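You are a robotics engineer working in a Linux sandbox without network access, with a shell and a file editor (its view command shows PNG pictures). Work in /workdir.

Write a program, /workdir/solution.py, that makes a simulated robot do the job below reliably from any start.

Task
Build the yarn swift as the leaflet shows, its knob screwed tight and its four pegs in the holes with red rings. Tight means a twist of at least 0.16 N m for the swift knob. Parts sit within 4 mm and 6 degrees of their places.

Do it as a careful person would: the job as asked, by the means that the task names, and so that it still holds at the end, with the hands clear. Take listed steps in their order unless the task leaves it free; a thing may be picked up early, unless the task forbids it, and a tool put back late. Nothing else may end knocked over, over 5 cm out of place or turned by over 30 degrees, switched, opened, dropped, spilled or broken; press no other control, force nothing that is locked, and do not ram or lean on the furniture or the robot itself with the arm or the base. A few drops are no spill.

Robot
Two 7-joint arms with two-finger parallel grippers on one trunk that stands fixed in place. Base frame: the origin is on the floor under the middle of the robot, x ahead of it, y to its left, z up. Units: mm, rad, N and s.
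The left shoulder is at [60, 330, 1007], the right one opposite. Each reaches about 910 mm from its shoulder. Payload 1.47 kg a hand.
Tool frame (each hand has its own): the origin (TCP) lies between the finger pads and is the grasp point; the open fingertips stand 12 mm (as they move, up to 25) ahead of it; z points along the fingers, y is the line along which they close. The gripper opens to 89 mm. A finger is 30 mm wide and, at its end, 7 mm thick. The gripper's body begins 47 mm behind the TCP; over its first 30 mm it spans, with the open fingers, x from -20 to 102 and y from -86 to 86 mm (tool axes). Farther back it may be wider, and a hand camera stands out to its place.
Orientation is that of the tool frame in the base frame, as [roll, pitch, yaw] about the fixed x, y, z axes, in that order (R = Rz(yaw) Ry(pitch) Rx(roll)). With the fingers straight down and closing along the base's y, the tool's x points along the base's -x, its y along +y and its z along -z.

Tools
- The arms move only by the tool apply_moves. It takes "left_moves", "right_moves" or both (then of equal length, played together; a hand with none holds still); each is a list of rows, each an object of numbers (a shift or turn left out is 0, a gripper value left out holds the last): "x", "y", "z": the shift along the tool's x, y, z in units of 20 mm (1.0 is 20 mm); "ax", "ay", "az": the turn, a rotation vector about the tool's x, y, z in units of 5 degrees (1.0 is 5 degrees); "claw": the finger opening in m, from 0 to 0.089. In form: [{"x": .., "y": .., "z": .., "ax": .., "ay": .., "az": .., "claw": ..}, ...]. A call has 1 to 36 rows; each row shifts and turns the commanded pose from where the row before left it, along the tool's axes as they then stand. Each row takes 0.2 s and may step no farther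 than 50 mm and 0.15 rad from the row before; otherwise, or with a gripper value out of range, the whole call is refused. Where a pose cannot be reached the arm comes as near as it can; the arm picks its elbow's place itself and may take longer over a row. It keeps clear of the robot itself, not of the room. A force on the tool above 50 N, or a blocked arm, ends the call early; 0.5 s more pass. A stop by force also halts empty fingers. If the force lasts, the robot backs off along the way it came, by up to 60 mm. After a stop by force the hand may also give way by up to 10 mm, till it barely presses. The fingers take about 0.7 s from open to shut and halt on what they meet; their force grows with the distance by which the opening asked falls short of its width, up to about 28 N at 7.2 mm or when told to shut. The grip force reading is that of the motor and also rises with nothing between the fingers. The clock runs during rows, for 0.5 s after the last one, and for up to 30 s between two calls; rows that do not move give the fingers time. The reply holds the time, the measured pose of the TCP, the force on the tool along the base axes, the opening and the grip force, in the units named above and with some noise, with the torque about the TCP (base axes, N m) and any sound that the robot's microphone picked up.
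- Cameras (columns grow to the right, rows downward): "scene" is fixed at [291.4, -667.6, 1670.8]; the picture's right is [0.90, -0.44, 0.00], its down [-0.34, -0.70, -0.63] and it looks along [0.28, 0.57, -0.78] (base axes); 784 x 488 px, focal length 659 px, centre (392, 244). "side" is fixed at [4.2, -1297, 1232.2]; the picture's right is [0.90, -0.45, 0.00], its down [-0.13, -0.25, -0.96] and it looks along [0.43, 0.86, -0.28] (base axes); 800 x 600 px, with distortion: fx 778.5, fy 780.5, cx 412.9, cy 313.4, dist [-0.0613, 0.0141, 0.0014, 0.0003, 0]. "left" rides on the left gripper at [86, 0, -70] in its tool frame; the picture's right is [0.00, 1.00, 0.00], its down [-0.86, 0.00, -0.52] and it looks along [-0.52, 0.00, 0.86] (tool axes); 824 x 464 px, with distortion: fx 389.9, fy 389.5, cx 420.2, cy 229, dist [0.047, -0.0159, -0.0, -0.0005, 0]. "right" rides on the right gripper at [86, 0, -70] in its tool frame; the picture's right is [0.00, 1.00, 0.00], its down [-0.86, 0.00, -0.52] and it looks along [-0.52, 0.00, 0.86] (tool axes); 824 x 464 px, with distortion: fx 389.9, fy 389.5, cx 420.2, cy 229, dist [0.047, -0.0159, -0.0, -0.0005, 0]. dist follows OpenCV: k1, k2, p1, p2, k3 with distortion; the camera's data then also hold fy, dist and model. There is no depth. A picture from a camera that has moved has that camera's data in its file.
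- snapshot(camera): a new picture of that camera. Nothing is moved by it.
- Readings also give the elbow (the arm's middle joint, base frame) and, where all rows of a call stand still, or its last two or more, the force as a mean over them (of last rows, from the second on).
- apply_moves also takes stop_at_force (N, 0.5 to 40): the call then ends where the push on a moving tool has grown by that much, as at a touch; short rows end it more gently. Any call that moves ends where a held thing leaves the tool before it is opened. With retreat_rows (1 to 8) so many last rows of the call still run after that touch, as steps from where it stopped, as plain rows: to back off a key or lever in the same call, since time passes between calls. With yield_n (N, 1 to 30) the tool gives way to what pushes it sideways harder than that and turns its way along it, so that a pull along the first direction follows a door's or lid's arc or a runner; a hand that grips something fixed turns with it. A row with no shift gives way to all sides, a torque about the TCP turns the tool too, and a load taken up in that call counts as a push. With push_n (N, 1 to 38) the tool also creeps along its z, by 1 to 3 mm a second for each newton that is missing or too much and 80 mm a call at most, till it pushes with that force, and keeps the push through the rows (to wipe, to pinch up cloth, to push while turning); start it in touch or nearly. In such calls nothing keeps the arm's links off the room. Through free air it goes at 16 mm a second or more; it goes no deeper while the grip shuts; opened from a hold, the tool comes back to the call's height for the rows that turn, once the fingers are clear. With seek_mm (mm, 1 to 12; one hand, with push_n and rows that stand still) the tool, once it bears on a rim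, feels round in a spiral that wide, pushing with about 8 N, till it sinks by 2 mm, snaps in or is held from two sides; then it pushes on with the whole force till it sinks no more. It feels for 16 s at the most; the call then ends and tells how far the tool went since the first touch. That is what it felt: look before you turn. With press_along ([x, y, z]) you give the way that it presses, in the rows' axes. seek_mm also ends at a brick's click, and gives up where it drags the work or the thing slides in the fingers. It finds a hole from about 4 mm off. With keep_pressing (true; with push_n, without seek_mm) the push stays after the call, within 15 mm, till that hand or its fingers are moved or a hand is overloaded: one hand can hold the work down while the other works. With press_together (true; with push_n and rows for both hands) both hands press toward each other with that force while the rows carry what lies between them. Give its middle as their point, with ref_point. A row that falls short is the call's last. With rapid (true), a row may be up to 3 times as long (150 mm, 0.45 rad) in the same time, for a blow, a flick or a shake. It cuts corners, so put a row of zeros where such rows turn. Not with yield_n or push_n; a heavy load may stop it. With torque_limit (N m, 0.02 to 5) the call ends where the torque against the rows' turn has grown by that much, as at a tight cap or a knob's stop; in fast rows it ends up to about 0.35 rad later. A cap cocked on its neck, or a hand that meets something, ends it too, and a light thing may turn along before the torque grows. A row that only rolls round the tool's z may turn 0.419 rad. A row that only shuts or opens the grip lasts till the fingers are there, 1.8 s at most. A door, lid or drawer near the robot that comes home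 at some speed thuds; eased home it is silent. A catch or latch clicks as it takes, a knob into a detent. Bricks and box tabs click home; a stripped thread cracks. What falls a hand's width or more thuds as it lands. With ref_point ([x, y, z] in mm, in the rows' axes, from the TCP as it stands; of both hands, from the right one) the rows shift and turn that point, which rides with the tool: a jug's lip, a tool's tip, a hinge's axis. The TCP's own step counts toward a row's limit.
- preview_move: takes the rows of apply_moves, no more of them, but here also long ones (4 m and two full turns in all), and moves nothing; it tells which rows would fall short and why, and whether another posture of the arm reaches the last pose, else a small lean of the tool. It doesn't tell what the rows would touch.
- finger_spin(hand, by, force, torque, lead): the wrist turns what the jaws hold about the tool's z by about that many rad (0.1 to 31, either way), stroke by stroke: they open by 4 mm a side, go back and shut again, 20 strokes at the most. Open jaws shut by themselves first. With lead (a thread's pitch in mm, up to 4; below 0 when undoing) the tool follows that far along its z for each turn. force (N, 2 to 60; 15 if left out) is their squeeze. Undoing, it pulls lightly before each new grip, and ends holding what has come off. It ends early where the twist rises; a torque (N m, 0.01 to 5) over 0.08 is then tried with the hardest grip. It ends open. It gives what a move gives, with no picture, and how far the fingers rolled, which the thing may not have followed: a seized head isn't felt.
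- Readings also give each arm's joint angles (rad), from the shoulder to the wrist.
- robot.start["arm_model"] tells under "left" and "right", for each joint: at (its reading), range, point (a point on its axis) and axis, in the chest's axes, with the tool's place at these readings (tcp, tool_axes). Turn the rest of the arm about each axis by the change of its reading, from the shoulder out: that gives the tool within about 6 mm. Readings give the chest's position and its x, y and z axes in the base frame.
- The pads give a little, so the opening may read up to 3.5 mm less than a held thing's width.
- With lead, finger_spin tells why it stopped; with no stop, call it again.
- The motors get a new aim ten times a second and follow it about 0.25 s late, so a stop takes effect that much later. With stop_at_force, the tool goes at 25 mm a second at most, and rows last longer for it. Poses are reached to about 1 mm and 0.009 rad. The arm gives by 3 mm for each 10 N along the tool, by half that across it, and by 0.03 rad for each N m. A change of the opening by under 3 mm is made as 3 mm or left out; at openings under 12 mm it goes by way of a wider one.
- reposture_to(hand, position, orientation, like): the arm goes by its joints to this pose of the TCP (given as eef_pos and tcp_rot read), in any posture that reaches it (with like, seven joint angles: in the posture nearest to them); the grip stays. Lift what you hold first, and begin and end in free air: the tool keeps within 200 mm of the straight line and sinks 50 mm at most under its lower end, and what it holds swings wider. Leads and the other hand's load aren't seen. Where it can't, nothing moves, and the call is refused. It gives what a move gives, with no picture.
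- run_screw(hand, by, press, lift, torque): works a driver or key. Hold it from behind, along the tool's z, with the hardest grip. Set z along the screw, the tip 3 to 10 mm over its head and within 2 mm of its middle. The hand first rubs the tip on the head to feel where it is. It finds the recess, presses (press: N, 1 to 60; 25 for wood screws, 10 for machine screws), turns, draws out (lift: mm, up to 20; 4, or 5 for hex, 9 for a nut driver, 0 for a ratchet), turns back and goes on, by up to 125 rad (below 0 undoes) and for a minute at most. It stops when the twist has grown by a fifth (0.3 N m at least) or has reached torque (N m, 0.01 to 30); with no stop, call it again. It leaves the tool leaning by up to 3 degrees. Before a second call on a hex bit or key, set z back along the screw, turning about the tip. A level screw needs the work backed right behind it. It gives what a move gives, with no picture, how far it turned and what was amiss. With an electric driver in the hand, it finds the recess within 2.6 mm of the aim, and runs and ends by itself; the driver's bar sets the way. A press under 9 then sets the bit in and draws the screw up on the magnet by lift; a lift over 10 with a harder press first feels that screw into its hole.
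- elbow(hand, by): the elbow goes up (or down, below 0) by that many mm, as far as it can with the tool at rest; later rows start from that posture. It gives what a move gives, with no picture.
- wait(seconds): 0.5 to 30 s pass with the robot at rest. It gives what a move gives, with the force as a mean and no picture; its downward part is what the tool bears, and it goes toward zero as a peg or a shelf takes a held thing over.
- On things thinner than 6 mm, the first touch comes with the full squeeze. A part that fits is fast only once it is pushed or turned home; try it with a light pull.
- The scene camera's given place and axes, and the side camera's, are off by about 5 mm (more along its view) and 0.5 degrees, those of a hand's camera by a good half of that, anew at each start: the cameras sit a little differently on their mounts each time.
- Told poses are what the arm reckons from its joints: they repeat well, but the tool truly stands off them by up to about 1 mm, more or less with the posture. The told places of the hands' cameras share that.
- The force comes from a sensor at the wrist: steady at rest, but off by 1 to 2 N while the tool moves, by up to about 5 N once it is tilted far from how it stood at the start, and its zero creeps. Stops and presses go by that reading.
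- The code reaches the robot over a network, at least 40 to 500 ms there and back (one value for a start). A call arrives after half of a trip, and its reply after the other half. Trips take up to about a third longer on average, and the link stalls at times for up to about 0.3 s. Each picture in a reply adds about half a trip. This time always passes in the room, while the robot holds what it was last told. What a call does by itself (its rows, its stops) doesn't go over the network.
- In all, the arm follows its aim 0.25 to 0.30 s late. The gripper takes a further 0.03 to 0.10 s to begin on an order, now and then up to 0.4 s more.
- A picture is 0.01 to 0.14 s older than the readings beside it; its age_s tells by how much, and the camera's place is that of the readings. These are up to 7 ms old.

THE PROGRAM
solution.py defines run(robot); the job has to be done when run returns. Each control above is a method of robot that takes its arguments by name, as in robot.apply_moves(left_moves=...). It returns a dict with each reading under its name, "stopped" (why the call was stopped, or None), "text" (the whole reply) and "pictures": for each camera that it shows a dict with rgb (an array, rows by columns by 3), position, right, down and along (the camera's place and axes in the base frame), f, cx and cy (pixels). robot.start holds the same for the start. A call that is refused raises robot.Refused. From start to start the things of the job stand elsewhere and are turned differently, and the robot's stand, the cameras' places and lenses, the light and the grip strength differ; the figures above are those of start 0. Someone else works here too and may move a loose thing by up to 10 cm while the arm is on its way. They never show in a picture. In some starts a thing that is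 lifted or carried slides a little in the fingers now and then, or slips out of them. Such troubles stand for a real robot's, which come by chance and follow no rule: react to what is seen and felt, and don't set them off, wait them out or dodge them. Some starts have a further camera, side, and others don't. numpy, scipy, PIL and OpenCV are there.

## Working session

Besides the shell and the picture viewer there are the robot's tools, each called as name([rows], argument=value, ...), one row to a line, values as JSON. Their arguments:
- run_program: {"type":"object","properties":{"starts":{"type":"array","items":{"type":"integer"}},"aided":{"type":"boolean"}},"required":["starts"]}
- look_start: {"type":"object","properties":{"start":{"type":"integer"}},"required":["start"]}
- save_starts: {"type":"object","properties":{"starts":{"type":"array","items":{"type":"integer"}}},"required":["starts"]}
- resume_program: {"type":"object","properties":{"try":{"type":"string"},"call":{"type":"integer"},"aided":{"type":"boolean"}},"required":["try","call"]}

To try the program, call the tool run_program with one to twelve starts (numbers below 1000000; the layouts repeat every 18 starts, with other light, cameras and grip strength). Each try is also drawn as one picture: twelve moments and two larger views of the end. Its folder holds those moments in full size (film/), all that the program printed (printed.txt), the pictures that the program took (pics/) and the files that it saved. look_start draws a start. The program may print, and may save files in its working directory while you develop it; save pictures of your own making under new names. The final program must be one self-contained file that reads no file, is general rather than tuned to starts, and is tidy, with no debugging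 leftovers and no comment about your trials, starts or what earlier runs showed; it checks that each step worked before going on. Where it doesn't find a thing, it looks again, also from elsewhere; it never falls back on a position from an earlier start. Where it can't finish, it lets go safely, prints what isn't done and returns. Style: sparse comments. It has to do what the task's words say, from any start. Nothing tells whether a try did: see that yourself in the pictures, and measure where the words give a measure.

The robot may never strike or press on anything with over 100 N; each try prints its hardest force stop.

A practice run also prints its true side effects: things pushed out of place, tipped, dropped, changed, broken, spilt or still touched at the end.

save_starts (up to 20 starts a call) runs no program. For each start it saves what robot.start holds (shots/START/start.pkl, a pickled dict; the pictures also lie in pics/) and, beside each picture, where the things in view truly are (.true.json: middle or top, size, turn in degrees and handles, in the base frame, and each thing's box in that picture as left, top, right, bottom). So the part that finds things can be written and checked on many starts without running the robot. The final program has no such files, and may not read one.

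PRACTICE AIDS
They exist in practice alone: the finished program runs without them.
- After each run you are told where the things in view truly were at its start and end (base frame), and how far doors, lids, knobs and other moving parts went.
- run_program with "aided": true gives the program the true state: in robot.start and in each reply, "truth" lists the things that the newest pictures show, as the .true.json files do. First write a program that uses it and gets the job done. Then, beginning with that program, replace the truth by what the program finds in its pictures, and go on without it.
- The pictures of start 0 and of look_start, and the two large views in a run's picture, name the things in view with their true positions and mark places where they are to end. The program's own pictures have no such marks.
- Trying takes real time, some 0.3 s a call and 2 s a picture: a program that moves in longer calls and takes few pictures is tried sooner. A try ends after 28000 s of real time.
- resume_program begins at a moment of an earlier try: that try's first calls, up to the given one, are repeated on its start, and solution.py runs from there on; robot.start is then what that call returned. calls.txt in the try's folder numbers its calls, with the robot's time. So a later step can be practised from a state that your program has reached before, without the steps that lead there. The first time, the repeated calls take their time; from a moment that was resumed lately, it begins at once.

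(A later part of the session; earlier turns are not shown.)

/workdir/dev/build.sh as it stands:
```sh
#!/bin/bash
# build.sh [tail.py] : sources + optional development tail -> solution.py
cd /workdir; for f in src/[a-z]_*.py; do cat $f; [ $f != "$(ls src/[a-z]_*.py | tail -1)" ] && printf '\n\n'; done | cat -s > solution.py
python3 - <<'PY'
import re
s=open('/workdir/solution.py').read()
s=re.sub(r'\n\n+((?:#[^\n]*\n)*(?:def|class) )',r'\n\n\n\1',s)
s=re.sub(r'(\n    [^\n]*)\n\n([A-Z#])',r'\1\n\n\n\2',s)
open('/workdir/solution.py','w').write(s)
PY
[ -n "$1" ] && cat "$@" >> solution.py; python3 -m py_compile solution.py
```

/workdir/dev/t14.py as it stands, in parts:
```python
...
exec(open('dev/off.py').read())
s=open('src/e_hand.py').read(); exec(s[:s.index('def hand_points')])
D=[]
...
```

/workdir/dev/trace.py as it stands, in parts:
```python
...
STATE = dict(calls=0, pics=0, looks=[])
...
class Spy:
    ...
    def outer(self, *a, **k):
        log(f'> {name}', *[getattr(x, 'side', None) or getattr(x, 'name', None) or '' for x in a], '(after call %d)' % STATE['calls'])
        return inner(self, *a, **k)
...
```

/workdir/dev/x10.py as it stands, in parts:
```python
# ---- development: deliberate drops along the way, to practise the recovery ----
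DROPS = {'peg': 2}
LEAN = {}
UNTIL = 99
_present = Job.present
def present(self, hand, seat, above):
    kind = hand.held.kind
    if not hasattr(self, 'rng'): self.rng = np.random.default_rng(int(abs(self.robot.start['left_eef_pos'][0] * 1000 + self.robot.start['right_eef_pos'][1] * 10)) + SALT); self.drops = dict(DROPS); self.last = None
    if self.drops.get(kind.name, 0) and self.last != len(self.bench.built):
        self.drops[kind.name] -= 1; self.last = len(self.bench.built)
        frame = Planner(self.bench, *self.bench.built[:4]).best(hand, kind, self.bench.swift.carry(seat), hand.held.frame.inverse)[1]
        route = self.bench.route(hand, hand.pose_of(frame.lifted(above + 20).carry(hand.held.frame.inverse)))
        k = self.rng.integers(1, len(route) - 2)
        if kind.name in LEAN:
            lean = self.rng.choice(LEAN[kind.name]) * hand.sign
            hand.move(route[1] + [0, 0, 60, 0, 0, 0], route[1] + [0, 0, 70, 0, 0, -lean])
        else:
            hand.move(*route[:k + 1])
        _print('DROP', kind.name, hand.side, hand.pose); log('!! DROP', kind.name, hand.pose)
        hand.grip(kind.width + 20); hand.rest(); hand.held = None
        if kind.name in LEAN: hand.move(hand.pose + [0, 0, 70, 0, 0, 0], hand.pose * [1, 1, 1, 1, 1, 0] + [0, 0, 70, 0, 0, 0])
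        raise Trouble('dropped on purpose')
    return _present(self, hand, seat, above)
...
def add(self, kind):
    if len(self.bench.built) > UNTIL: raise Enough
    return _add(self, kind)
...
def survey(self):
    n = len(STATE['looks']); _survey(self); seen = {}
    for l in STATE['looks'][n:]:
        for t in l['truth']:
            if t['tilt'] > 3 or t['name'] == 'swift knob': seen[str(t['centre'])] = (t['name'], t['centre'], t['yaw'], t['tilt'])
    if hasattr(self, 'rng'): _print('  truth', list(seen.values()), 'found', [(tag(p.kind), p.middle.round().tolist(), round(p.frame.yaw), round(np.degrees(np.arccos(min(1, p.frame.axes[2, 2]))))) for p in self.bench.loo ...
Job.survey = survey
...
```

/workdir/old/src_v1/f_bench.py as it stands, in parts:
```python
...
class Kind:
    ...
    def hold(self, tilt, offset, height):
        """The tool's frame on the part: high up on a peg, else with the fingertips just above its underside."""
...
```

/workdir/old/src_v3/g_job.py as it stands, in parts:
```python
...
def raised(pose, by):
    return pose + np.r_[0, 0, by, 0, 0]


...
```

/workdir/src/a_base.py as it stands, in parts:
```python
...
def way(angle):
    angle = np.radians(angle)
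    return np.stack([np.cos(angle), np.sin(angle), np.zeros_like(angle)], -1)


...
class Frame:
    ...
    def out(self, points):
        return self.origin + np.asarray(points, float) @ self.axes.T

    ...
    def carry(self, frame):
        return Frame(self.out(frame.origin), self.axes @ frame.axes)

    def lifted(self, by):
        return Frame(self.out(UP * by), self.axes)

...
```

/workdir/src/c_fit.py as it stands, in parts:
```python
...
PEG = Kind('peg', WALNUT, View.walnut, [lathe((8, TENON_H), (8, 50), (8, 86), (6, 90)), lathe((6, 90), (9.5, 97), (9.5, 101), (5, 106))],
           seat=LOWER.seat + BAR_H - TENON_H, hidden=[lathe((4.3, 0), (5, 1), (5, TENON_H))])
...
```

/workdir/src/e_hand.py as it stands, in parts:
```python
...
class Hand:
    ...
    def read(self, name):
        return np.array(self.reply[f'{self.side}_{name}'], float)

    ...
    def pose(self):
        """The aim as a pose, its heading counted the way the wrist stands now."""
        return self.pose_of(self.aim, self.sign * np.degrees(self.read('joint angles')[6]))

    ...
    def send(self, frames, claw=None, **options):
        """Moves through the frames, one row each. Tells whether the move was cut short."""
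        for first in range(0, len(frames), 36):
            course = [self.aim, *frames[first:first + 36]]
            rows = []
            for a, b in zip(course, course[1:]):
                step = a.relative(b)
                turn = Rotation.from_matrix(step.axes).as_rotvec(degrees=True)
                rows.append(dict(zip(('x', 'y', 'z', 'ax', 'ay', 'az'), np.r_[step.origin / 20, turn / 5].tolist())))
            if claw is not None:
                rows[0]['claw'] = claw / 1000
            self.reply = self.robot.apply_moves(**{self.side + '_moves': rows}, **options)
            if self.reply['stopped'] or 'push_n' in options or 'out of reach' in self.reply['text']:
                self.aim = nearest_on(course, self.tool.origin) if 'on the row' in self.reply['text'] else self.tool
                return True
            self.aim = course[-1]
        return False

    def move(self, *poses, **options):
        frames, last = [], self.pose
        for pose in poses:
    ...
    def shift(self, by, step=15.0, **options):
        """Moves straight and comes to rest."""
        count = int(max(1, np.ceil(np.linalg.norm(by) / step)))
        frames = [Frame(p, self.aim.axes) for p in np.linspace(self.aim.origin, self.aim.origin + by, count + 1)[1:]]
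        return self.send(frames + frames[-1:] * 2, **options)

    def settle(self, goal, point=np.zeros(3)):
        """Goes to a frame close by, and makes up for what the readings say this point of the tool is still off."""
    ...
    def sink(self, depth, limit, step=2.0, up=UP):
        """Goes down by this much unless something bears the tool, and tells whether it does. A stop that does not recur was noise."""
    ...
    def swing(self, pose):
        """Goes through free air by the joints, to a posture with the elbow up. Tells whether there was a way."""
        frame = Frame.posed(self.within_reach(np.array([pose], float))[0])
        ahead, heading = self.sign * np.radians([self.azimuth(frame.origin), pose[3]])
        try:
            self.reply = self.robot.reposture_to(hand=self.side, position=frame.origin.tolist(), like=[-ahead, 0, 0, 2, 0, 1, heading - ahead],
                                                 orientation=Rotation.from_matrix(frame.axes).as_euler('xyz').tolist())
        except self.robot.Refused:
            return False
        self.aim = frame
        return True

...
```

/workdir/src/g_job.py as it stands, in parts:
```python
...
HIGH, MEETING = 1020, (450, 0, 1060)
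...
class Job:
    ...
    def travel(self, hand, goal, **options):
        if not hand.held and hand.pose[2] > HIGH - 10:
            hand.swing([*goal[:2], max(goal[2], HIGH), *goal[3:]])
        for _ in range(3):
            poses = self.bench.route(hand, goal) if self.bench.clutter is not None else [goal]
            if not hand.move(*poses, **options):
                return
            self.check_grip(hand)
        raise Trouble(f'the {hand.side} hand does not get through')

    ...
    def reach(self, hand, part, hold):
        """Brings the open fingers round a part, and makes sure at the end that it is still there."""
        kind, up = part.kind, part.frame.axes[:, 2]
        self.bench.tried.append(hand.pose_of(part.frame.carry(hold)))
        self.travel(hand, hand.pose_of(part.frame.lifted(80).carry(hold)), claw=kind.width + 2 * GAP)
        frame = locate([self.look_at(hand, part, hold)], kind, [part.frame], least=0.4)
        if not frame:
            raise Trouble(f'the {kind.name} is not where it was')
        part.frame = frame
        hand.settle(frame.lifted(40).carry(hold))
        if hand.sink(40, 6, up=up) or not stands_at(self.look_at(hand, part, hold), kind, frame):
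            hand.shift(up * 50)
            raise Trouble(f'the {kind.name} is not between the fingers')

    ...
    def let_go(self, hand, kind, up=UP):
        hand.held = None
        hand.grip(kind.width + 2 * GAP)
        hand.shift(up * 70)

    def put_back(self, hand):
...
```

```bash
cd /workdir; grep -h -e swing -e ' pic ' -e '^>' runs/037_start0/trace.txt | sed 's/  */ /g; s/held.*tilt [0-9]*//' | cut -c1-200
```

```text
 swing left True [ 400 480 1040 0 0 0] [ 1.3 -0.3 -0.9 2.1 -0.2 1.3 -2.6] -> [-0.4 -0.4 -0. 2.2 -0. 1.3 -0.4] 3s off [ 0.2 0. -0.3] 
 swing right True [ 400 -480 1040 0 0 0] [-0.9 -0.3 0.1 2.1 0. 1.3 2.4] -> [-0.4 -0.4 -0. 2.2 -0. 1.3 -0.4] 8s off [0.1 0.2 0.1] 
> survey (after call 4)
 swing left True [ 480. 40. 1020. 0. 20. 0.] [-0.4 -0.4 -0. 2.2 -0. 1.3 -0.4] -> [ 0.5 -0.1 0.2 2.1 -0.3 0.9 0.8] 8s off [0.3 1.1 0.3] 
 pic 1 call 8 j [ 0.5 -0.1 0.2 2.1 -0.3 0.9 0.8]
 swing left True [ 660. 40. 1020. 0. 31. 0.] [ 0.5 -0.1 0.2 2.1 -0.3 0.9 0.8] -> [ 0.6 0.3 -0.1 1.7 -0.3 0.7 0.7] 2s off [ 0.2 -0.4 0.3] 
 pic 2 call 12 j [ 0.6 0.3 -0.1 1.7 -0.3 0.7 0.7]
 swing left True [ 540. 270. 1020. 0. 31. 0.] [ 0.6 0.3 -0.1 1.7 -0.3 0.7 0.7] -> [ 0.4 -0.3 -0.3 2.4 -0.3 0.5 0.4] 2s off [-0.2 0.3 0. ] 
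 pic 3 call 16 j [ 0.4 -0.3 -0.3 2.4 -0.3 0.5 0.4]
 swing left True [ 400 480 1040 0 0 0] [ 0.4 -0.3 -0.3 2.4 -0.3 0.5 0.4] -> [-0.4 -0.4 -0. 2.2 -0. 1.3 -0.4] 2s off [-0.2 0. -0.3] 
 swing right True [ 480. -150. 1020. 0. 20. 0.] [-0.4 -0.4 -0. 2.2 -0. 1.3 -0.4] -> [ 0.5 -0.3 -0. 2.3 -0.2 0.8 0.6] 21s off [-0.3 0.5 -0.3] 
 pic 4 call 22 j [ 0.5 -0.3 -0. 2.3 -0.2 0.8 0.6]
 swing right True [ 660. -150. 1020. 0. 31. 0.] [ 0.5 -0.3 -0. 2.3 -0.2 0.8 0.6] -> [ 0.1 0.2 0.3 1.9 -0.4 0.6 0.6] 2s off [0.7 0.5 0.4] 
 pic 5 call 26 j [ 0.1 0.2 0.3 1.9 -0.4 0.6 0.6]
 swing right True [ 540. -370. 1020. 0. 31. 0.] [ 0.1 0.2 0.3 1.9 -0.4 0.6 0.6] -> [-0.4 -0.3 0.3 2.4 0.3 0.5 -0.3] 2s off [-0.3 -0.1 0. ] 
 pic 6 call 30 j [-0.4 -0.3 0.3 2.4 0.3 0.5 -0.3]
 swing right True [ 400 -480 1040 0 0 0] [-0.4 -0.3 0.3 2.4 0.3 0.5 -0.3] -> [-0.4 -0.4 -0. 2.2 -0. 1.3 -0.4] 2s off [-0.6 -0.5 0.4] 
 swing left True [ 597.7 214.7 1020. -112.1 0. 0. ] [-0.4 -0.4 -0. 2.2 -0. 1.3 -0.4] -> [ 0.2 0.3 0.1 1.6 -0. 1.3 -1.7] 19s off [ 0.5 0.2 -0.2] 
 pic 7 call 36 j [ 0.1 0.3 0.1 1.7 -0. 1.1 -1.7]
 pic 8 call 39 j [ 0.3 0.3 -0.1 1.7 0. 1.1 -0. ]
 pic 9 call 42 j [ 0.5 0.3 -0.3 1.7 0.1 1.1 1.7]
 swing right True [ 609.3 -352.9 1020. -102.4 0. 0. ] [-0.4 -0.4 -0. 2.2 -0. 1.3 -0.4] -> [-0. 0.2 -0. 1.6 0. 1.3 1.7] 22s off [ 0. 0.2 -0.1] 
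 pic 10 call 47 j [-0. 0.3 -0. 1.7 0. 1.1 1.7]
 pic 11 call 50 j [-0.2 0.3 0.2 1.7 -0.1 1.1 0. ]
 pic 12 call 53 j [-0.3 0.3 0.3 1.7 -0.1 1.1 -1.7]
> add bearing ring (after call 54)
> pick right (after call 54)
 swing right True [ 458.9 -165. 1020. 20. 0. -0. ] [-0.6 -0.4 0.2 2.2 0.1 1.3 -0.5] -> [ 0.4 -0.2 0. 2.1 0. 1.2 0. ] 7s off [-0.1 0.4 -0.2] 
 pic 13 call 58 j [ 0.4 0.1 0. 2.4 -0. 0.7 0. ]
 pic 14 call 62 j [ 0.4 0.3 0. 2.4 -0. 0.4 0.1]
> present right (after call 64)
 pic 15 call 67  j [ 0.4 0.8 0.1 1.1 -0.1 1.1 -0.1]
> let_go right bearing ring (after call 71)
 pic 16 call 75 j [ 0.4 0.9 0.1 1.1 -0.1 1.2 -0.1]
> add lower arm (after call 75)
> pick left (after call 75)
 swing left True [ 565.2 215.1 1020. -1.7 0. -0. ] [ 0.3 -0.5 -0.6 2.2 -0.3 1.3 -0.2] -> [ 0.2 0.1 0. 1.7 -0. 1.3 0.2] 76s off [-0.2 -2.1 -0.6] 
 pic 17 call 80 j [ 0.2 0.3 0. 2. -0. 0.8 0.2]
 pic 18 call 84 j [ 0.2 0.5 0. 2. -0. 0.6 0.2]
> present left (after call 86)
 pic 19 call 89  j [ 0.4 0.9 0.2 1.1 -0.2 1.2 -0.3]
> let_go left lower arm (after call 92)
 pic 20 call 96 j [ 0.4 0.9 0.2 1.1 -0.2 1.2 -0.3]
> add upper arm (after call 96)
> pick right (after call 96)
 swing right True [ 594.2 -352.3 1020. -6.7 0. -0. ] [-0.1 -0.4 -0.3 2.2 -0.1 1.3 -0.3] -> [-0. 0.2 0. 1.6 0. 1.3 0.1] 47s off [ 1. 0.2 -0.5] 
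 pic 21 call 101 j [-0. 0.4 0. 2. 0. 0.8 0.1]
 pic 22 call 107 j [-0. 0.5 0. 2. 0. 0.6 0.1]
> present right (after call 109)
 pic 23 call 112  j [ 0.3 0.7 0.2 1.4 -0.2 1.1 -0.2]
> let_go right upper arm (after call 116)
 pic 24 call 120 j [ 0.3 0.7 0.2 1.4 -0.2 1.1 -0.2]
```

```bash
cd /workdir; python3 - <<'E'
p='src/e_hand.py'; s=open(p).read()
s=s.replace('''to a posture with the elbow up. Tells whether there was a way."""''','''to a posture with the elbow up, if there is a way."""''')
s=s.replace('''            return False
        self.aim = frame
        return True
''','''            return
        self.aim = self.tool if self.reply['stopped'] else frame
''')
open(p,'w').write(s)
p='src/g_job.py'; s=open(p).read()
s=s.replace('''        if not hand.held and hand.pose[2] > HIGH - 10:
            hand.swing''','''        if not hand.held and max(hand.pose[2], goal[2]) > HIGH - 10:
            if hand.pose[2] < HIGH - 10:
                hand.move(raised(hand.pose, HIGH - hand.pose[2]))
            hand.swing''')
s=s.replace('''        hand.settle(frame.lifted(40).carry(hold))
        if hand.sink(40, 6, up=up) or''','''        hand.settle(frame.lifted(80).carry(hold))
        if hand.sink(80, 6, up=up) or''')
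s=s.replace("            hand.shift(up * 50)\n","            hand.shift(up * (frame.lifted(80).out(hold.origin) - hand.aim.origin) @ np.outer(up, up))\n")
s=s.replace("            hand.shift(up * (frame.lifted(80).out(hold.origin) - hand.aim.origin) @ np.outer(up, up))\n","            hand.shift(up * 70)\n")
open(p,'w').write(s)
s=open('dev/x10.py').read()
s=s.replace(" and self.last != len(self.bench.built):"," and (self.last != len(self.bench.built) or kind is not PEG):")
s=s.replace("DROPS = {'peg': 2}","DROPS = {'bearing ring': 2, 'knob': 3}").replace("UNTIL = 99","UNTIL = 3")
s=s.replace("if len(self.bench.built) > UNTIL: raise Enough","if len(self.bench.built) > UNTIL and not any(getattr(self, 'drops', DROPS).values()): raise Enough")
s=s.replace("if t['tilt'] > 3 or t['name'] == 'swift knob'","if t['tilt'] > 3 and 'leaf' not in t['name'] or self.last and t['name'].replace('swift ', '') == self.lost")
s=s.replace("    n = len(STATE['looks']); _survey","    self.last = getattr(self, 'last', None); n = len(STATE['looks']); _survey")
s=s.replace("self.drops[kind.name] -= 1;","self.drops[kind.name] -= 1; self.lost = kind.name;")
s=s.replace("if p.kind is not PEG])","if p.kind is not p.kind.upright or self.last and p.kind.name == self.lost])")
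open('dev/x10.py','w').write(s)
E
dev/build.sh dev/trace.py dev/x10.py
```

```text
(no output)
```

run_program(starts=[6,7,8,9,10,11], aided=true)

```text
start 6: the program ran to its end; ended at 796 s after 505 calls; force stops 0; side effects: swift knob on the floor; picture: runs/038_start6/film.png
truly, at the start (base frame, mm): swift base middle [472.0, -66.0, 758.0], turned -89.0 degrees; bearing ring middle [610.0, -35.0, 728.0], turned 104.0 degrees; lower swift arm middle [526.0, 219.0, 730.0], turned 179.0 degrees; upper swift arm middle [483.0, -318.0, 730.0], turned -20.0 degrees; swift peg middle [571.0, 130.0, 783.0], turned -126.0 degrees; swift peg middle [623.0, 93.0, 783.0], turned -126.0 degrees; swift peg middle [475.0, -187.0, 783.0], turned -95.0 degrees; swift peg middle [539.0, -192.0, 783.0], turned -95.0 degrees; swift knob middle [603.0, -106.0, 729.0], turned 20.0 degrees; peg block middle [597.0, 112.0, 732.0], turned -126.0 degrees; braiding stand leg middle [580.0, -471.0, 821.0], turned -90.0 degrees; braiding stand leg middle [640.0, -471.0, 821.0], turned -90.0 degrees; peg block middle [507.0, -190.0, 732.0], turned -95.0 degrees; leaflet middle [799.0, -159.0, 853.0], turned -82.0 degrees; braiding stand leg middle [580.0, -539.0, 821.0], turned -90.0 degrees; braiding stand leg middle [640.0, -539.0, 821.0], turned -90.0 degrees
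truly, at the end (base frame, mm): swift base middle [472.0, -66.0, 758.0], turned -89.0 degrees; bearing ring middle [472.0, -66.0, 758.0], turned 120.0 degrees; lower swift arm middle [472.0, -66.0, 776.0], turned 140.0 degrees; upper swift arm middle [472.0, -66.0, 776.0], turned 50.0 degrees; swift peg middle [571.0, 130.0, 783.0], turned -126.0 degrees; swift peg middle [623.0, 93.0, 783.0], turned -126.0 degrees; swift peg middle [475.0, -187.0, 783.0], turned -95.0 degrees; swift peg middle [539.0, -192.0, 783.0], turned -95.0 degrees; swift knob middle [971.0, 712.0, 16.0], turned 102.0 degrees; braiding stand leg middle [580.0, -471.0, 821.0], turned -90.0 degrees; braiding stand leg middle [580.0, -539.0, 821.0], turned -90.0 degrees; braiding stand top middle [430.0, -505.0, 743.0], turned -90.0 degrees; rest block middle [430.0, -505.0, 727.0], turned -90.0 degrees; braiding stand leg middle [640.0, -471.0, 821.0], turned -90.0 degrees; braiding stand leg middle [640.0, -539.0, 821.0], turned -90.0 degrees; leg block middle [610.0, -505.0, 733.0], turned -90.0 degrees
DROP bearing ring left [473.5 -65.1 847.5 -20.    0.   -0. ]
Setback: dropped on purpose.
  truth [('bearing ring', [472.0, -66.0, 758.0], 120.0, 0)] found []
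DROP knob right [524.9 -82.3 842.   38.    0.    0. ]
Setback: dropped on purpose.
  truth [('swift knob', [971.0, 712.0, 16.0], 102.0, 65)] found []
Setback: no knob is seen lying about.
  truth [('swift knob', [971.0, 712.0, 16.0], 102.0, 65)] found []
Setback: no knob is seen lying about.
  truth [('swift knob', [971.0, 712.0, 16.0], 102.0, 65)] found []
Setback: no knob is seen lying about.
  truth [('swift knob', [971.0, 712.0, 16.0], 102.0, 65)] found []
Setback: no knob is seen lying about.
Not done: knob not on, peg not on, peg not on, peg not on, peg not on, knob not tight

start 7: the program ran to its end; ended at 734 s after 435 calls; force stops 0; side effects: none; picture: runs/038_start7/film.png
truly, at the start (base frame, mm): swift base middle [595.0, -78.0, 758.0], turned 178.0 degrees; bearing ring middle [488.0, 63.0, 728.0], turned 74.0 degrees; lower swift arm middle [554.0, 146.0, 730.0], turned -1.0 degrees; upper swift arm middle [415.0, -145.0, 730.0], turned -96.0 degrees; swift peg middle [591.0, 80.0, 783.0], turned -103.0 degrees; swift peg middle [653.0, 66.0, 783.0], turned -103.0 degrees; swift peg middle [615.0, -263.0, 783.0], turned -84.0 degrees; swift peg middle [679.0, -256.0, 783.0], turned -84.0 degrees; swift knob middle [596.0, -191.0, 729.0], turned 147.0 degrees; peg block middle [647.0, -260.0, 732.0], turned -84.0 degrees; braiding stand leg middle [630.0, -521.0, 821.0], turned -90.0 degrees
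truly, at the end (base frame, mm): swift base middle [595.0, -78.0, 758.0], turned 178.0 degrees; bearing ring middle [595.0, -78.0, 758.0], turned 37.0 degrees; lower swift arm middle [595.0, -78.0, 776.0], turned -45.0 degrees; upper swift arm middle [595.0, -78.0, 776.0], turned -135.0 degrees; swift peg middle [591.0, 80.0, 783.0], turned -103.0 degrees; swift peg middle [653.0, 66.0, 783.0], turned -103.0 degrees; swift peg middle [615.0, -263.0, 783.0], turned -84.0 degrees; swift peg middle [679.0, -256.0, 783.0], turned -84.0 degrees; swift knob middle [593.0, -192.0, 729.0], turned -19.0 degrees; braiding stand top middle [480.0, -555.0, 743.0], turned -90.0 degrees; braiding stand leg middle [630.0, -521.0, 821.0], turned -90.0 degrees; rest block middle [480.0, -555.0, 727.0], turned -90.0 degrees; braiding stand leg middle [630.0, -589.0, 821.0], turned -90.0 degrees; braiding stand leg middle [690.0, -521.0, 821.0], turned -90.0 degrees; braiding stand leg middle [690.0, -589.0, 821.0], turned -90.0 degrees; large counterweight middle [415.0, -730.0, 726.0], turned -90.0 degrees
Setback: the bearing ring is not between the fingers.
DROP bearing ring right [493.1  11.3 808.5  52.9  -0.   -0. ]
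Setback: dropped on purpose.
  truth [('bearing ring', [479.0, 3.0, 728.0], 62.0, 0)] found [('bearing ring', [480.0, 2.0, 729.0], 0, 0)]
DROP bearing ring right [503.1 -13.5 808.4   6.   -0.   -0. ]
Setback: dropped on purpose.
  truth [('bearing ring', [503.0, -57.0, 728.0], 68.0, 0)] found [('bearing ring', [503.0, -58.0, 729.0], 0, 0)]
DROP knob right [ 596.5 -145.4  832.8   64.     0.     0. ]
Setback: dropped on purpose.
  truth [('swift knob', [513.0, -267.0, 729.0], 34.0, 180)] found [('knob', [513.0, -266.0, 730.0], 0, 0)]
DROP knob right [ 548.9 -184.9  833.4   50.7    0.    -0. ]
Setback: dropped on purpose.
  truth [('swift knob', [534.0, -184.0, 729.0], 11.0, 180)] found [('knob', [535.0, -184.0, 730.0], 0, 0)]
Setback: the knob is not where it was.
  truth [('swift knob', [534.0, -184.0, 729.0], 11.0, 180)] found [('knob', [535.0, -184.0, 730.0], 0, 0)]
DROP knob right [ 563.  -137.9  832.7  -15.9   -0.    -0. ]
Setback: dropped on purpose.
  truth [('swift knob', [593.0, -192.0, 729.0], -19.0, 180)] found [('knob', [593.0, -192.0, 730.0], 0, 0)]
enough

start 8: the program ran to its end; ended at 590 s after 355 calls; force stops 0; side effects: none; picture: runs/038_start8/film.png
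truly, at the start (base frame, mm): swift base middle [427.0, 6.0, 758.0], turned 179.0 degrees; bearing ring middle [453.0, -135.0, 728.0], turned -89.0 degrees; lower swift arm middle [598.0, 152.0, 730.0], turned 0.0 degrees; upper swift arm middle [524.0, -347.0, 730.0], turned 157.0 degrees; swift peg middle [563.0, -66.0, 783.0], turned -58.0 degrees; swift peg middle [617.0, -32.0, 783.0], turned -58.0 degrees; swift peg middle [458.0, -200.0, 783.0], turned -88.0 degrees; swift peg middle [522.0, -198.0, 783.0], turned -88.0 degrees; swift knob middle [639.0, -169.0, 729.0], turned -37.0 degrees; peg block middle [490.0, -199.0, 732.0], turned -88.0 degrees; braiding stand leg middle [630.0, -521.0, 821.0], turned -90.0 degrees; braiding stand leg middle [690.0, -521.0, 821.0], turned -90.0 degrees; braiding stand top middle [480.0, -555.0, 743.0], turned -90.0 degrees; peg block middle [590.0, -49.0, 732.0], turned -58.0 degrees; braiding stand leg middle [630.0, -589.0, 821.0], turned -90.0 degrees; rest block middle [480.0, -555.0, 727.0], turned -90.0 degrees
truly, at the end (base frame, mm): swift base middle [427.0, 6.0, 758.0], turned 179.0 degrees; bearing ring middle [427.0, 6.0, 758.0], turned -107.0 degrees; lower swift arm middle [427.0, 6.0, 776.0], turned -65.0 degrees; upper swift arm middle [427.0, 6.0, 776.0], turned -155.0 degrees; swift peg middle [563.0, -66.0, 783.0], turned -58.0 degrees; swift peg middle [617.0, -32.0, 783.0], turned -58.0 degrees; swift peg middle [458.0, -200.0, 783.0], turned -88.0 degrees; swift peg middle [522.0, -198.0, 783.0], turned -88.0 degrees; swift knob middle [572.0, -151.0, 729.0], turned 104.0 degrees; braiding stand top middle [480.0, -555.0, 743.0], turned -90.0 degrees; braiding stand leg middle [630.0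, -521.0, 821.0], turned -90.0 degrees; rest block middle [480.0, -555.0, 727.0], turned -90.0 degrees; braiding stand leg middle [630.0, -589.0, 821.0], turned -90.0 degrees; braiding stand leg middle [690.0, -521.0, 821.0], turned -90.0 degrees; braiding stand leg middle [690.0, -589.0, 821.0], turned -90.0 degrees; large counterweight middle [415.0, -730.0, 726.0], turned -90.0 degrees
DROP bearing ring right [440.7 -64.4 841.7  60.   -0.   -0. ]
Setback: dropped on purpose.
  truth [('bearing ring', [459.0, -138.0, 728.0], 133.0, 180)] found [('bearing ring', [459.0, -138.0, 729.0], 0, 0)]
DROP bearing ring right [ 456.  -122.5  800.6   93.3   -0.    -0. ]
Setback: dropped on purpose.
  truth [('bearing ring', [504.0, -111.0, 728.0], 133.0, 180)] found [('bearing ring', [504.0, -110.0, 729.0], 0, 0)]
DROP knob right [ 639.  -169.7  778.4   30.     0.     0. ]
Setback: dropped on purpose.
  truth [('bearing ring', [427.0, 6.0, 758.0], -107.0, 180), ('swift knob', [636.0, -144.0, 729.0], -55.0, 0)] found [('knob', [636.0, -143.0, 730.0], 0, 0)]
DROP knob right [573.5 -99.  882.6  -0.4  -0.    0. ]
Setback: dropped on purpose.
  truth [('bearing ring', [427.0, 6.0, 758.0], -107.0, 180), ('swift knob', [646.0, -232.0, 729.0], 95.0, 180)] found [('knob', [645.0, -231.0, 730.0], 0, 0)]
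DROP knob right [ 574.7 -152.   829.3   35.1    0.    -0. ]
Setback: dropped on purpose.
  truth [('bearing ring', [427.0, 6.0, 758.0], -107.0, 180), ('swift knob', [572.0, -151.0, 729.0], 104.0, 180)] found [('knob', [572.0, -150.0, 730.0], 0, 0)]
enough

start 9: the program ran to its end; ended at 1107 s after 633 calls; force stops 0; side effects: none; picture: runs/038_start9/film.png
truly, at the start (base frame, mm): swift base middle [602.0, -63.0, 758.0], turned 156.0 degrees; bearing ring middle [528.0, 134.0, 728.0], turned 11.0 degrees; lower swift arm middle [589.0, 212.0, 730.0], turned 0.0 degrees; upper swift arm middle [577.0, -332.0, 730.0], turned 15.0 degrees; swift peg middle [620.0, 113.0, 783.0], turned -111.0 degrees; swift peg middle [680.0, 90.0, 783.0], turned -111.0 degrees; swift peg middle [582.0, -218.0, 783.0], turned -91.0 degrees; swift peg middle [646.0, -219.0, 783.0], turned -91.0 degrees; swift knob middle [456.0, -94.0, 729.0], turned 76.0 degrees; peg block middle [650.0, 102.0, 732.0], turned -111.0 degrees; peg block middle [614.0, -219.0, 732.0], turned -91.0 degrees; braiding stand leg middle [630.0, -471.0, 821.0], turned -90.0 degrees; braiding stand top middle [480.0, -505.0, 743.0], turned -90.0 degrees; braiding stand leg middle [690.0, -471.0, 821.0], turned -90.0 degrees; rest block middle [480.0, -505.0, 727.0], turned -90.0 degrees
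truly, at the end (base frame, mm): swift base middle [602.0, -63.0, 758.0], turned 156.0 degrees; bearing ring middle [602.0, -63.0, 758.0], turned -11.0 degrees; lower swift arm middle [602.0, -63.0, 776.0], turned -50.0 degrees; upper swift arm middle [602.0, -63.0, 776.0], turned -141.0 degrees; swift peg middle [620.0, 113.0, 783.0], turned -111.0 degrees; swift peg middle [680.0, 90.0, 783.0], turned -111.0 degrees; swift peg middle [582.0, -218.0, 783.0], turned -91.0 degrees; swift peg middle [646.0, -219.0, 783.0], turned -91.0 degrees; swift knob middle [608.0, -57.0, 800.0], turned 93.0 degrees; braiding stand top middle [480.0, -505.0, 743.0], turned -90.0 degrees; braiding stand leg middle [630.0, -471.0, 821.0], turned -90.0 degrees; braiding stand leg middle [630.0, -539.0, 821.0], turned -90.0 degrees; rest block middle [480.0, -505.0, 727.0], turned -90.0 degrees; braiding stand leg middle [690.0, -471.0, 821.0], turned -90.0 degrees; large counterweight middle [415.0, -680.0, 726.0], turned -90.0 degrees; leg block middle [660.0, -505.0, 733.0], turned -90.0 degrees
DROP bearing ring right [555.8  60.7 808.   36.2  -0.   -0. ]
Setback: dropped on purpose.
  truth [('bearing ring', [556.0, 60.0, 728.0], 7.0, 0)] found [('bearing ring', [556.0, 61.0, 729.0], 0, 0)]
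DROP bearing ring left [581.4  -6.4 841.7 -71.8  -0.   -0. ]
Setback: dropped on purpose.
  truth [('bearing ring', [551.0, 63.0, 728.0], 9.0, 180)] found [('bearing ring', [551.0, 64.0, 729.0], 0, 0)]
Setback: the upper arm is not in the fingers.
  truth [('bearing ring', [602.0, -63.0, 758.0], -11.0, 180), ('upper swift arm', [556.0, -293.0, 730.0], 12.0, 180)] found [('upper arm/2', [556.0, -292.0, 731.0], -168, 0)]
DROP knob left [602.6 -62.6 851.5 -40.6   0.   -0. ]
Setback: dropped on purpose.
  truth [('bearing ring', [602.0, -63.0, 758.0], -11.0, 180), ('swift knob', [608.0, -57.0, 800.0], 93.0, 46)] found []
Setback: no knob is seen lying about.
  truth [('bearing ring', [602.0, -63.0, 758.0], -11.0, 180), ('swift knob', [608.0, -57.0, 800.0], 93.0, 46)] found []
Setback: no knob is seen lying about.
  truth [('bearing ring', [602.0, -63.0, 758.0], -11.0, 180), ('swift knob', [608.0, -57.0, 800.0], 93.0, 46)] found []
Setback: no knob is seen lying about.
  truth [('bearing ring', [602.0, -63.0, 758.0], -11.0, 180), ('swift knob', [608.0, -57.0, 800.0], 93.0, 46)] found []
Setback: no knob is seen lying about.
Not done: knob not on, peg not on, peg not on, peg not on, peg not on, knob not tight

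start 10: the program ran to its end; ended at 445 s after 226 calls; force stops 0; side effects: none; picture: runs/038_start10/film.png
truly, at the start (base frame, mm): swift base middle [674.0, -105.0, 758.0], turned 133.0 degrees; bearing ring middle [494.0, -62.0, 728.0], turned 142.0 degrees; lower swift arm middle [597.0, 143.0, 730.0], turned -3.0 degrees; upper swift arm middle [619.0, -400.0, 730.0], turned -9.0 degrees; swift peg middle [533.0, 53.0, 783.0], turned -74.0 degrees; swift peg middle [595.0, 70.0, 783.0], turned -74.0 degrees; swift peg middle [605.0, -281.0, 783.0], turned -84.0 degrees; swift peg middle [668.0, -274.0, 783.0], turned -84.0 degrees; swift knob middle [487.0, -202.0, 729.0], turned 165.0 degrees; peg block middle [564.0, 62.0, 732.0], turned -74.0 degrees; peg block middle [637.0, -278.0, 732.0], turned -84.0 degrees
truly, at the end (base frame, mm): swift base middle [674.0, -105.0, 758.0], turned 133.0 degrees; bearing ring middle [612.0, -91.0, 749.0], turned 138.0 degrees; lower swift arm middle [597.0, 143.0, 730.0], turned -3.0 degrees; upper swift arm middle [619.0, -400.0, 730.0], turned -9.0 degrees; swift peg middle [533.0, 53.0, 783.0], turned -74.0 degrees; swift peg middle [595.0, 70.0, 783.0], turned -74.0 degrees; swift peg middle [605.0, -281.0, 783.0], turned -84.0 degrees; swift peg middle [668.0, -274.0, 783.0], turned -84.0 degrees; swift knob middle [487.0, -202.0, 729.0], turned 165.0 degrees; braiding stand top middle [530.0, -555.0, 743.0], turned -90.0 degrees; rest block middle [530.0, -555.0, 727.0], turned -90.0 degrees; braiding stand leg middle [680.0, -521.0, 821.0], turned -90.0 degrees; braiding stand leg middle [680.0, -589.0, 821.0], turned -90.0 degrees; large counterweight middle [465.0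, -730.0, 726.0], turned -90.0 degrees; braiding stand leg middle [740.0, -521.0, 821.0], turned -90.0 degrees; braiding stand leg middle [740.0, -589.0, 821.0], turned -90.0 degrees
DROP bearing ring right [623.4 -93.1 841.7  20.   -0.   -0. ]
Setback: dropped on purpose.
  truth [('bearing ring', [612.0, -91.0, 749.0], 138.0, 16)] found [('bearing ring', [613.0, -88.0, 729.0], 0, 0)]
Setback: the bearing ring is not where it was.
  truth [('bearing ring', [612.0, -91.0, 749.0], 138.0, 16)] found [('bearing ring', [613.0, -88.0, 729.0], 0, 0)]
Setback: the bearing ring is not between the fingers.
  truth [('bearing ring', [612.0, -91.0, 749.0], 138.0, 16)] found [('bearing ring', [613.0, -88.0, 729.0], 0, 0)]
Setback: the bearing ring is not where it was.
  truth [('bearing ring', [612.0, -91.0, 749.0], 138.0, 16)] found [('bearing ring', [613.0, -88.0, 729.0], 0, 0)]
Setback: the bearing ring is not between the fingers.
Not done: bearing ring not on, lower arm not on, upper arm not on, knob not on, peg not on, peg not on, peg not on, peg not on, knob not tight

start 11: the program ran to its end; ended at 397 s after 236 calls; force stops 0; side effects: none; picture: runs/038_start11/film.png
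truly, at the start (base frame, mm): swift base middle [548.0, -60.0, 758.0], turned -87.0 degrees; bearing ring middle [583.0, 198.0, 728.0], turned -33.0 degrees; lower swift arm middle [661.0, 18.0, 730.0], turned 89.0 degrees; upper swift arm middle [554.0, -301.0, 730.0], turned -169.0 degrees; swift peg middle [470.0, 90.0, 783.0], turned -74.0 degrees; swift peg middle [532.0, 108.0, 783.0], turned -74.0 degrees; swift peg middle [547.0, -205.0, 783.0], turned -91.0 degrees; swift peg middle [611.0, -206.0, 783.0], turned -91.0 degrees; swift knob middle [389.0, 59.0, 729.0], turned 27.0 degrees; peg block middle [501.0, 99.0, 732.0], turned -74.0 degrees; peg block middle [579.0, -205.0, 732.0], turned -91.0 degrees; braiding stand leg middle [630.0, -471.0, 821.0], turned -90.0 degrees
truly, at the end (base frame, mm): swift base middle [548.0, -60.0, 758.0], turned -87.0 degrees; bearing ring middle [586.0, 123.0, 728.0], turned -42.0 degrees; lower swift arm middle [661.0, 18.0, 730.0], turned 89.0 degrees; upper swift arm middle [554.0, -301.0, 730.0], turned -169.0 degrees; swift peg middle [470.0, 90.0, 783.0], turned -74.0 degrees; swift peg middle [532.0, 108.0, 783.0], turned -74.0 degrees; swift peg middle [547.0, -205.0, 783.0], turned -91.0 degrees; swift peg middle [611.0, -206.0, 783.0], turned -91.0 degrees; swift knob middle [389.0, 59.0, 729.0], turned 27.0 degrees; braiding stand top middle [480.0, -505.0, 743.0], turned -90.0 degrees; braiding stand leg middle [630.0, -471.0, 821.0], turned -90.0 degrees; braiding stand leg middle [630.0, -539.0, 821.0], turned -90.0 degrees; rest block middle [480.0, -505.0, 727.0], turned -90.0 degrees; braiding stand leg middle [690.0, -471.0, 821.0], turned -90.0 degrees; braiding stand leg middle [690.0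, -539.0, 821.0], turned -90.0 degrees; large counterweight middle [415.0, -680.0, 726.0], turned -90.0 degrees
DROP bearing ring left [573.4 119.2 882.7   2.   -0.   -0. ]
Setback: dropped on purpose.
  truth [('bearing ring', [586.0, 123.0, 728.0], -42.0, 0)] found [('bearing ring', [587.0, 122.0, 730.0], 0, 0)]
Setback: the bearing ring is not between the fingers.
  truth [('bearing ring', [586.0, 123.0, 728.0], -42.0, 0)] found [('bearing ring', [587.0, 122.0, 730.0], 0, 0)]
Setback: the bearing ring is not between the fingers.
  truth [('bearing ring', [586.0, 123.0, 728.0], -42.0, 0)] found [('bearing ring', [587.0, 122.0, 730.0], 0, 0)]
Setback: the bearing ring is not between the fingers.
  truth [('bearing ring', [586.0, 123.0, 728.0], -42.0, 0)] found [('bearing ring', [587.0, 122.0, 730.0], 0, 0)]
Setback: the bearing ring is not between the fingers.
Not done: bearing ring not on, lower arm not on, upper arm not on, knob not on, peg not on, peg not on, peg not on, peg not on, knob not tight
```

```bash
cd /workdir; ls; wc -l src/*.py; cat src/a_base.py src/b_view.py
```

```text
__pycache__
dev
old
pics
runs
shots
solution.py
src
start0
v
  104 src/a_base.py
  120 src/b_view.py
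  168 src/c_fit.py
  162 src/d_search.py
  167 src/e_hand.py
  187 src/f_bench.py
  358 src/g_job.py
 1266 total
"""Builds the yarn swift: bearing ring, lower arm, upper arm, knob, then four pegs in the red-ringed holes."""
import collections
import copy
import itertools

import cv2
import numpy as np
from scipy import ndimage
from scipy.optimize import least_squares, linear_sum_assignment
from scipy.spatial import ConvexHull
from scipy.spatial.transform import Rotation

# Sizes of the parts in mm. The swift's arms are called bars here, to tell them from the robot's.
BASE_R, BASE_H, SHOULDER_H, STUD_H, RING_H = 71.9, 30.0, 67.0, 76.0, 16.0
BAR_HALF, BAR_R, BAR_H, NOTCH_R, NOTCH_H = 165.0, 14.0, 20.0, 14.5, 10.0
HOLE_R, MARK_R, GREEN, RED, BLUE = 5.4, 11.5, 85.0, 117.0, 149.0
TENON_H, BLOCK_H = 14.0, 24.0
UP = np.array([0.0, 0.0, 1.0])


class Trouble(Exception):
    """A step went wrong; it may be tried again."""


def way(angle):
    angle = np.radians(angle)
    return np.stack([np.cos(angle), np.sin(angle), np.zeros_like(angle)], -1)


def bearing(v):
    return np.degrees(np.arctan2(v[..., 1], v[..., 0]))


def wrap(angle, period=360.0):
    return (angle + period / 2) % period - period / 2


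def apart(a, b):
    return np.hypot(a[..., 0] - b[..., 0], a[..., 1] - b[..., 1])


def unit(v):
    return v / np.linalg.norm(v, axis=-1, keepdims=True)


def at(p, z):
    return np.array([p[0], p[1], z], float)


def ramp(x, low, high):
    return np.clip((x - low) / (high - low), 0, 1)


def facing(heading, tilt=0.0, lean=0.0):
    """Tool axes: fingers down and the camera on the side of heading; tilt swings the fingers that way, lean to the left."""
    return Rotation.from_euler('ZYX', np.stack(np.broadcast_arrays(heading, -tilt, 180 + lean), -1), degrees=True).as_matrix()


def raised(poses, by):
    return poses + np.r_[0, 0, by, 0, 0, 0]


def fingertips(opening):
    """How far the fingertips stand ahead of the TCP."""
    return np.sqrt(55 ** 2 - (opening / 2 - 9) ** 2) - 30


class Frame:
    """A place and three axes."""

    def __init__(self, origin, axes=None):
        self.origin = np.array(origin, float)
        self.axes = np.eye(3) if axes is None else axes

    @classmethod
    def level(cls, origin, yaw=0.0):
        return cls(origin, Rotation.from_euler('z', yaw, degrees=True).as_matrix())

    @classmethod
    def posed(cls, pose):
        return cls(pose[:3], facing(*pose[3:]))

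    def out(self, points):
        return self.origin + np.asarray(points, float) @ self.axes.T

    def into(self, points):
        return (points - self.origin) @ self.axes

    def carry(self, frame):
        return Frame(self.out(frame.origin), self.axes @ frame.axes)

    def lifted(self, by):
        return Frame(self.out(UP * by), self.axes)

    def relative(self, frame):
        return Frame(self.into(frame.origin), self.axes.T @ frame.axes)

    @property
    def inverse(self):
        return self.relative(Frame(np.zeros(3)))

    @property
    def yaw(self):
        return bearing(self.axes[:, 0])
class Camera:
    """What is learnt about a hand's camera: how it sits on its mount, and how the table's colour looks to it."""

    def __init__(self):
        self.mount = np.zeros(6)
        self.table = None


class View:
    """A hand's picture as warmth, greenness and lightness, each relative to the table."""

    def __init__(self, picture, camera):
        self.camera = camera
        self.told = np.array(picture['position'], float), np.array([picture[k] for k in ('right', 'down', 'along')], float)
        self.lens = np.array([[picture['f'], 0, picture['cx']], [0, picture.get('fy', picture['f']), picture['cy']], [0, 0, 1.0]])
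        self.dist = np.array(picture.get('dist', [0] * 5), float)
        self.set_mount(camera.mount)
        r, g, b = cv2.split(np.log(cv2.GaussianBlur(np.asarray(picture['rgb'], np.float32), (0, 0), 0.7) + 6))
        colour = np.dstack([r - b, g - (r + b) / 2, (r + g + b) / 3])
        self.clear = np.ones(r.shape, np.float32)
        self.warm, self.green, self.light = cv2.split(colour - self.table_colour(colour))

    def set_mount(self, mount):
        place, axes = self.told
        self.place = place + mount[:3] @ axes
        self.axes = Rotation.from_rotvec(mount[3:], degrees=True).as_matrix() @ axes

    def table_colour(self, colour):
        """The table is the greenest large area; its colour is followed from picture to picture."""
        px = cv2.blur(colour, (7, 7))[::4, ::4].reshape(-1, 3)
        if self.camera.table is None:
            self.camera.table = np.median(px[px[:, 1] > np.percentile(px[:, 1], 70)], 0)
        for _ in range(3):
            off = px - self.camera.table
            green = px[(np.abs(off[:, 0]) < 0.15) & (off[:, 1] > -0.022) & (off[:, 1] < 0.045)]
            if len(green) > 1500:
                self.camera.table = np.median(green, 0)
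        return self.camera.table

    def behind(self, bodies):
        """The same view with these convex bodies masked out."""
        view = copy.copy(self)
        view.clear = self.clear.copy()
        for body in bodies:
            ahead = body[(body - self.place) @ self.axes[2] > 15]
            if len(ahead):
                cv2.fillConvexPoly(view.clear, cv2.convexHull(self.project(ahead).round().astype(np.int32)), 0.0)
        return view

    def unmasked(self):
        view = copy.copy(self)
        view.clear = np.ones_like(self.clear)
        return view

    def project(self, points):
        p = (points - self.place) @ self.axes.T
        x, y = (np.clip(p[..., k] / np.maximum(p[..., 2], 1e-3), -9, 9) for k in (0, 1))
        k1, k2, p1, p2, k3 = self.dist
        r2 = np.minimum(x * x + y * y, 2.0)
        k = 1 + r2 * (k1 + r2 * (k2 + r2 * k3))
        u = x * k + 2 * p1 * x * y + p2 * (r2 + 2 * x * x)
        v = y * k + 2 * p2 * x * y + p1 * (r2 + 2 * y * y)
        return np.stack([u, v], -1) * np.diag(self.lens)[:2] + self.lens[:2, 2]

    def rays(self, pixels):
        flat = cv2.undistortPoints(np.array(pixels, float).reshape(-1, 1, 2), self.lens, self.dist)[:, 0]
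        return unit(np.c_[flat, np.ones(len(flat))] @ self.axes)

    def on_level(self, rays, z):
        return self.place + rays * (z - self.place[2]) / rays[..., 2:]

    def grain(self, points):
        """The size of a pixel at these points."""
        return np.linalg.norm(points - self.place, axis=-1) / self.lens[0, 0]

    def sample(self, points, *images):
        """Each image at these points, and last whether the point is in clear view."""
        uv = self.project(points).astype(np.float32)
        grid = uv.reshape(-1, uv.shape[-2], 2)
        return [cv2.remap(image, grid, None, cv2.INTER_LINEAR).reshape(uv.shape[:-1]) for image in (*images, self.clear)]

    def edges(self, image, points, outward, reach):
        """Rays to where the image falls most steeply going outward near each point; which have such a fall; which are in view."""
        pixel = self.grain(points)[:, None]
        extent = reach / np.median(pixel) + 2
        steps = np.arange(-extent, extent + 0.1, 0.5)
        values, clear = self.sample(points[:, None] + (steps * pixel)[..., None] * outward[:, None], image)
        fall = -7 * ndimage.gaussian_filter1d(values, 1.5, axis=1, order=1, mode='nearest')
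        fall[ndimage.minimum_filter1d(clear, 9, axis=1) < 0.99] = 0
        rows, k = np.arange(len(points)), 3 + np.argmax(fall[:, 3:-3], 1)
        before, peak, after = fall[rows, k - 1], fall[rows, k], fall[rows, k + 1]
        good = (peak > 0.2) & (peak >= before) & (peak >= after) & (before * after > 0)
        shift = steps[k] + (before - after) / np.minimum(before - 2 * peak + after, -1e-9) / 4
        return unit(points + np.where(good, shift, 0)[:, None] * pixel * outward - self.place), good, clear.min(1) > 0.99

    def mix(self, warm, green, light):
        return warm * self.warm + green * self.green + light * self.light

    def walnut(self):
        return ramp(self.warm, 0.14, 0.28) * ramp(0.1 * self.warm - self.green, 0.11, 0.15)

    def beech(self):
        return ramp(self.warm, 0.3, 0.42) * ramp(0.1 * self.warm - self.green, 0.15, 0.11)

    def grey(self):
        return ramp(np.abs(self.warm - 0.03), 0.25, 0.15) * ramp(-self.green, 0.04, 0.08) * ramp(-self.green, 0.22, 0.17)

    def white(self):
        return self.grey() * ramp(self.light, -0.05, 0.2)

    def black(self):
        return self.grey() * ramp(self.light, 0.1, -0.1)

    def thing(self):
        return np.max([self.walnut(), self.beech(), self.grey()], 0)

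    def bare(self):
        return ramp(np.abs(self.warm), 0.25, 0.15) * ramp(np.abs(self.green - 0.01), 0.075, 0.045)
```

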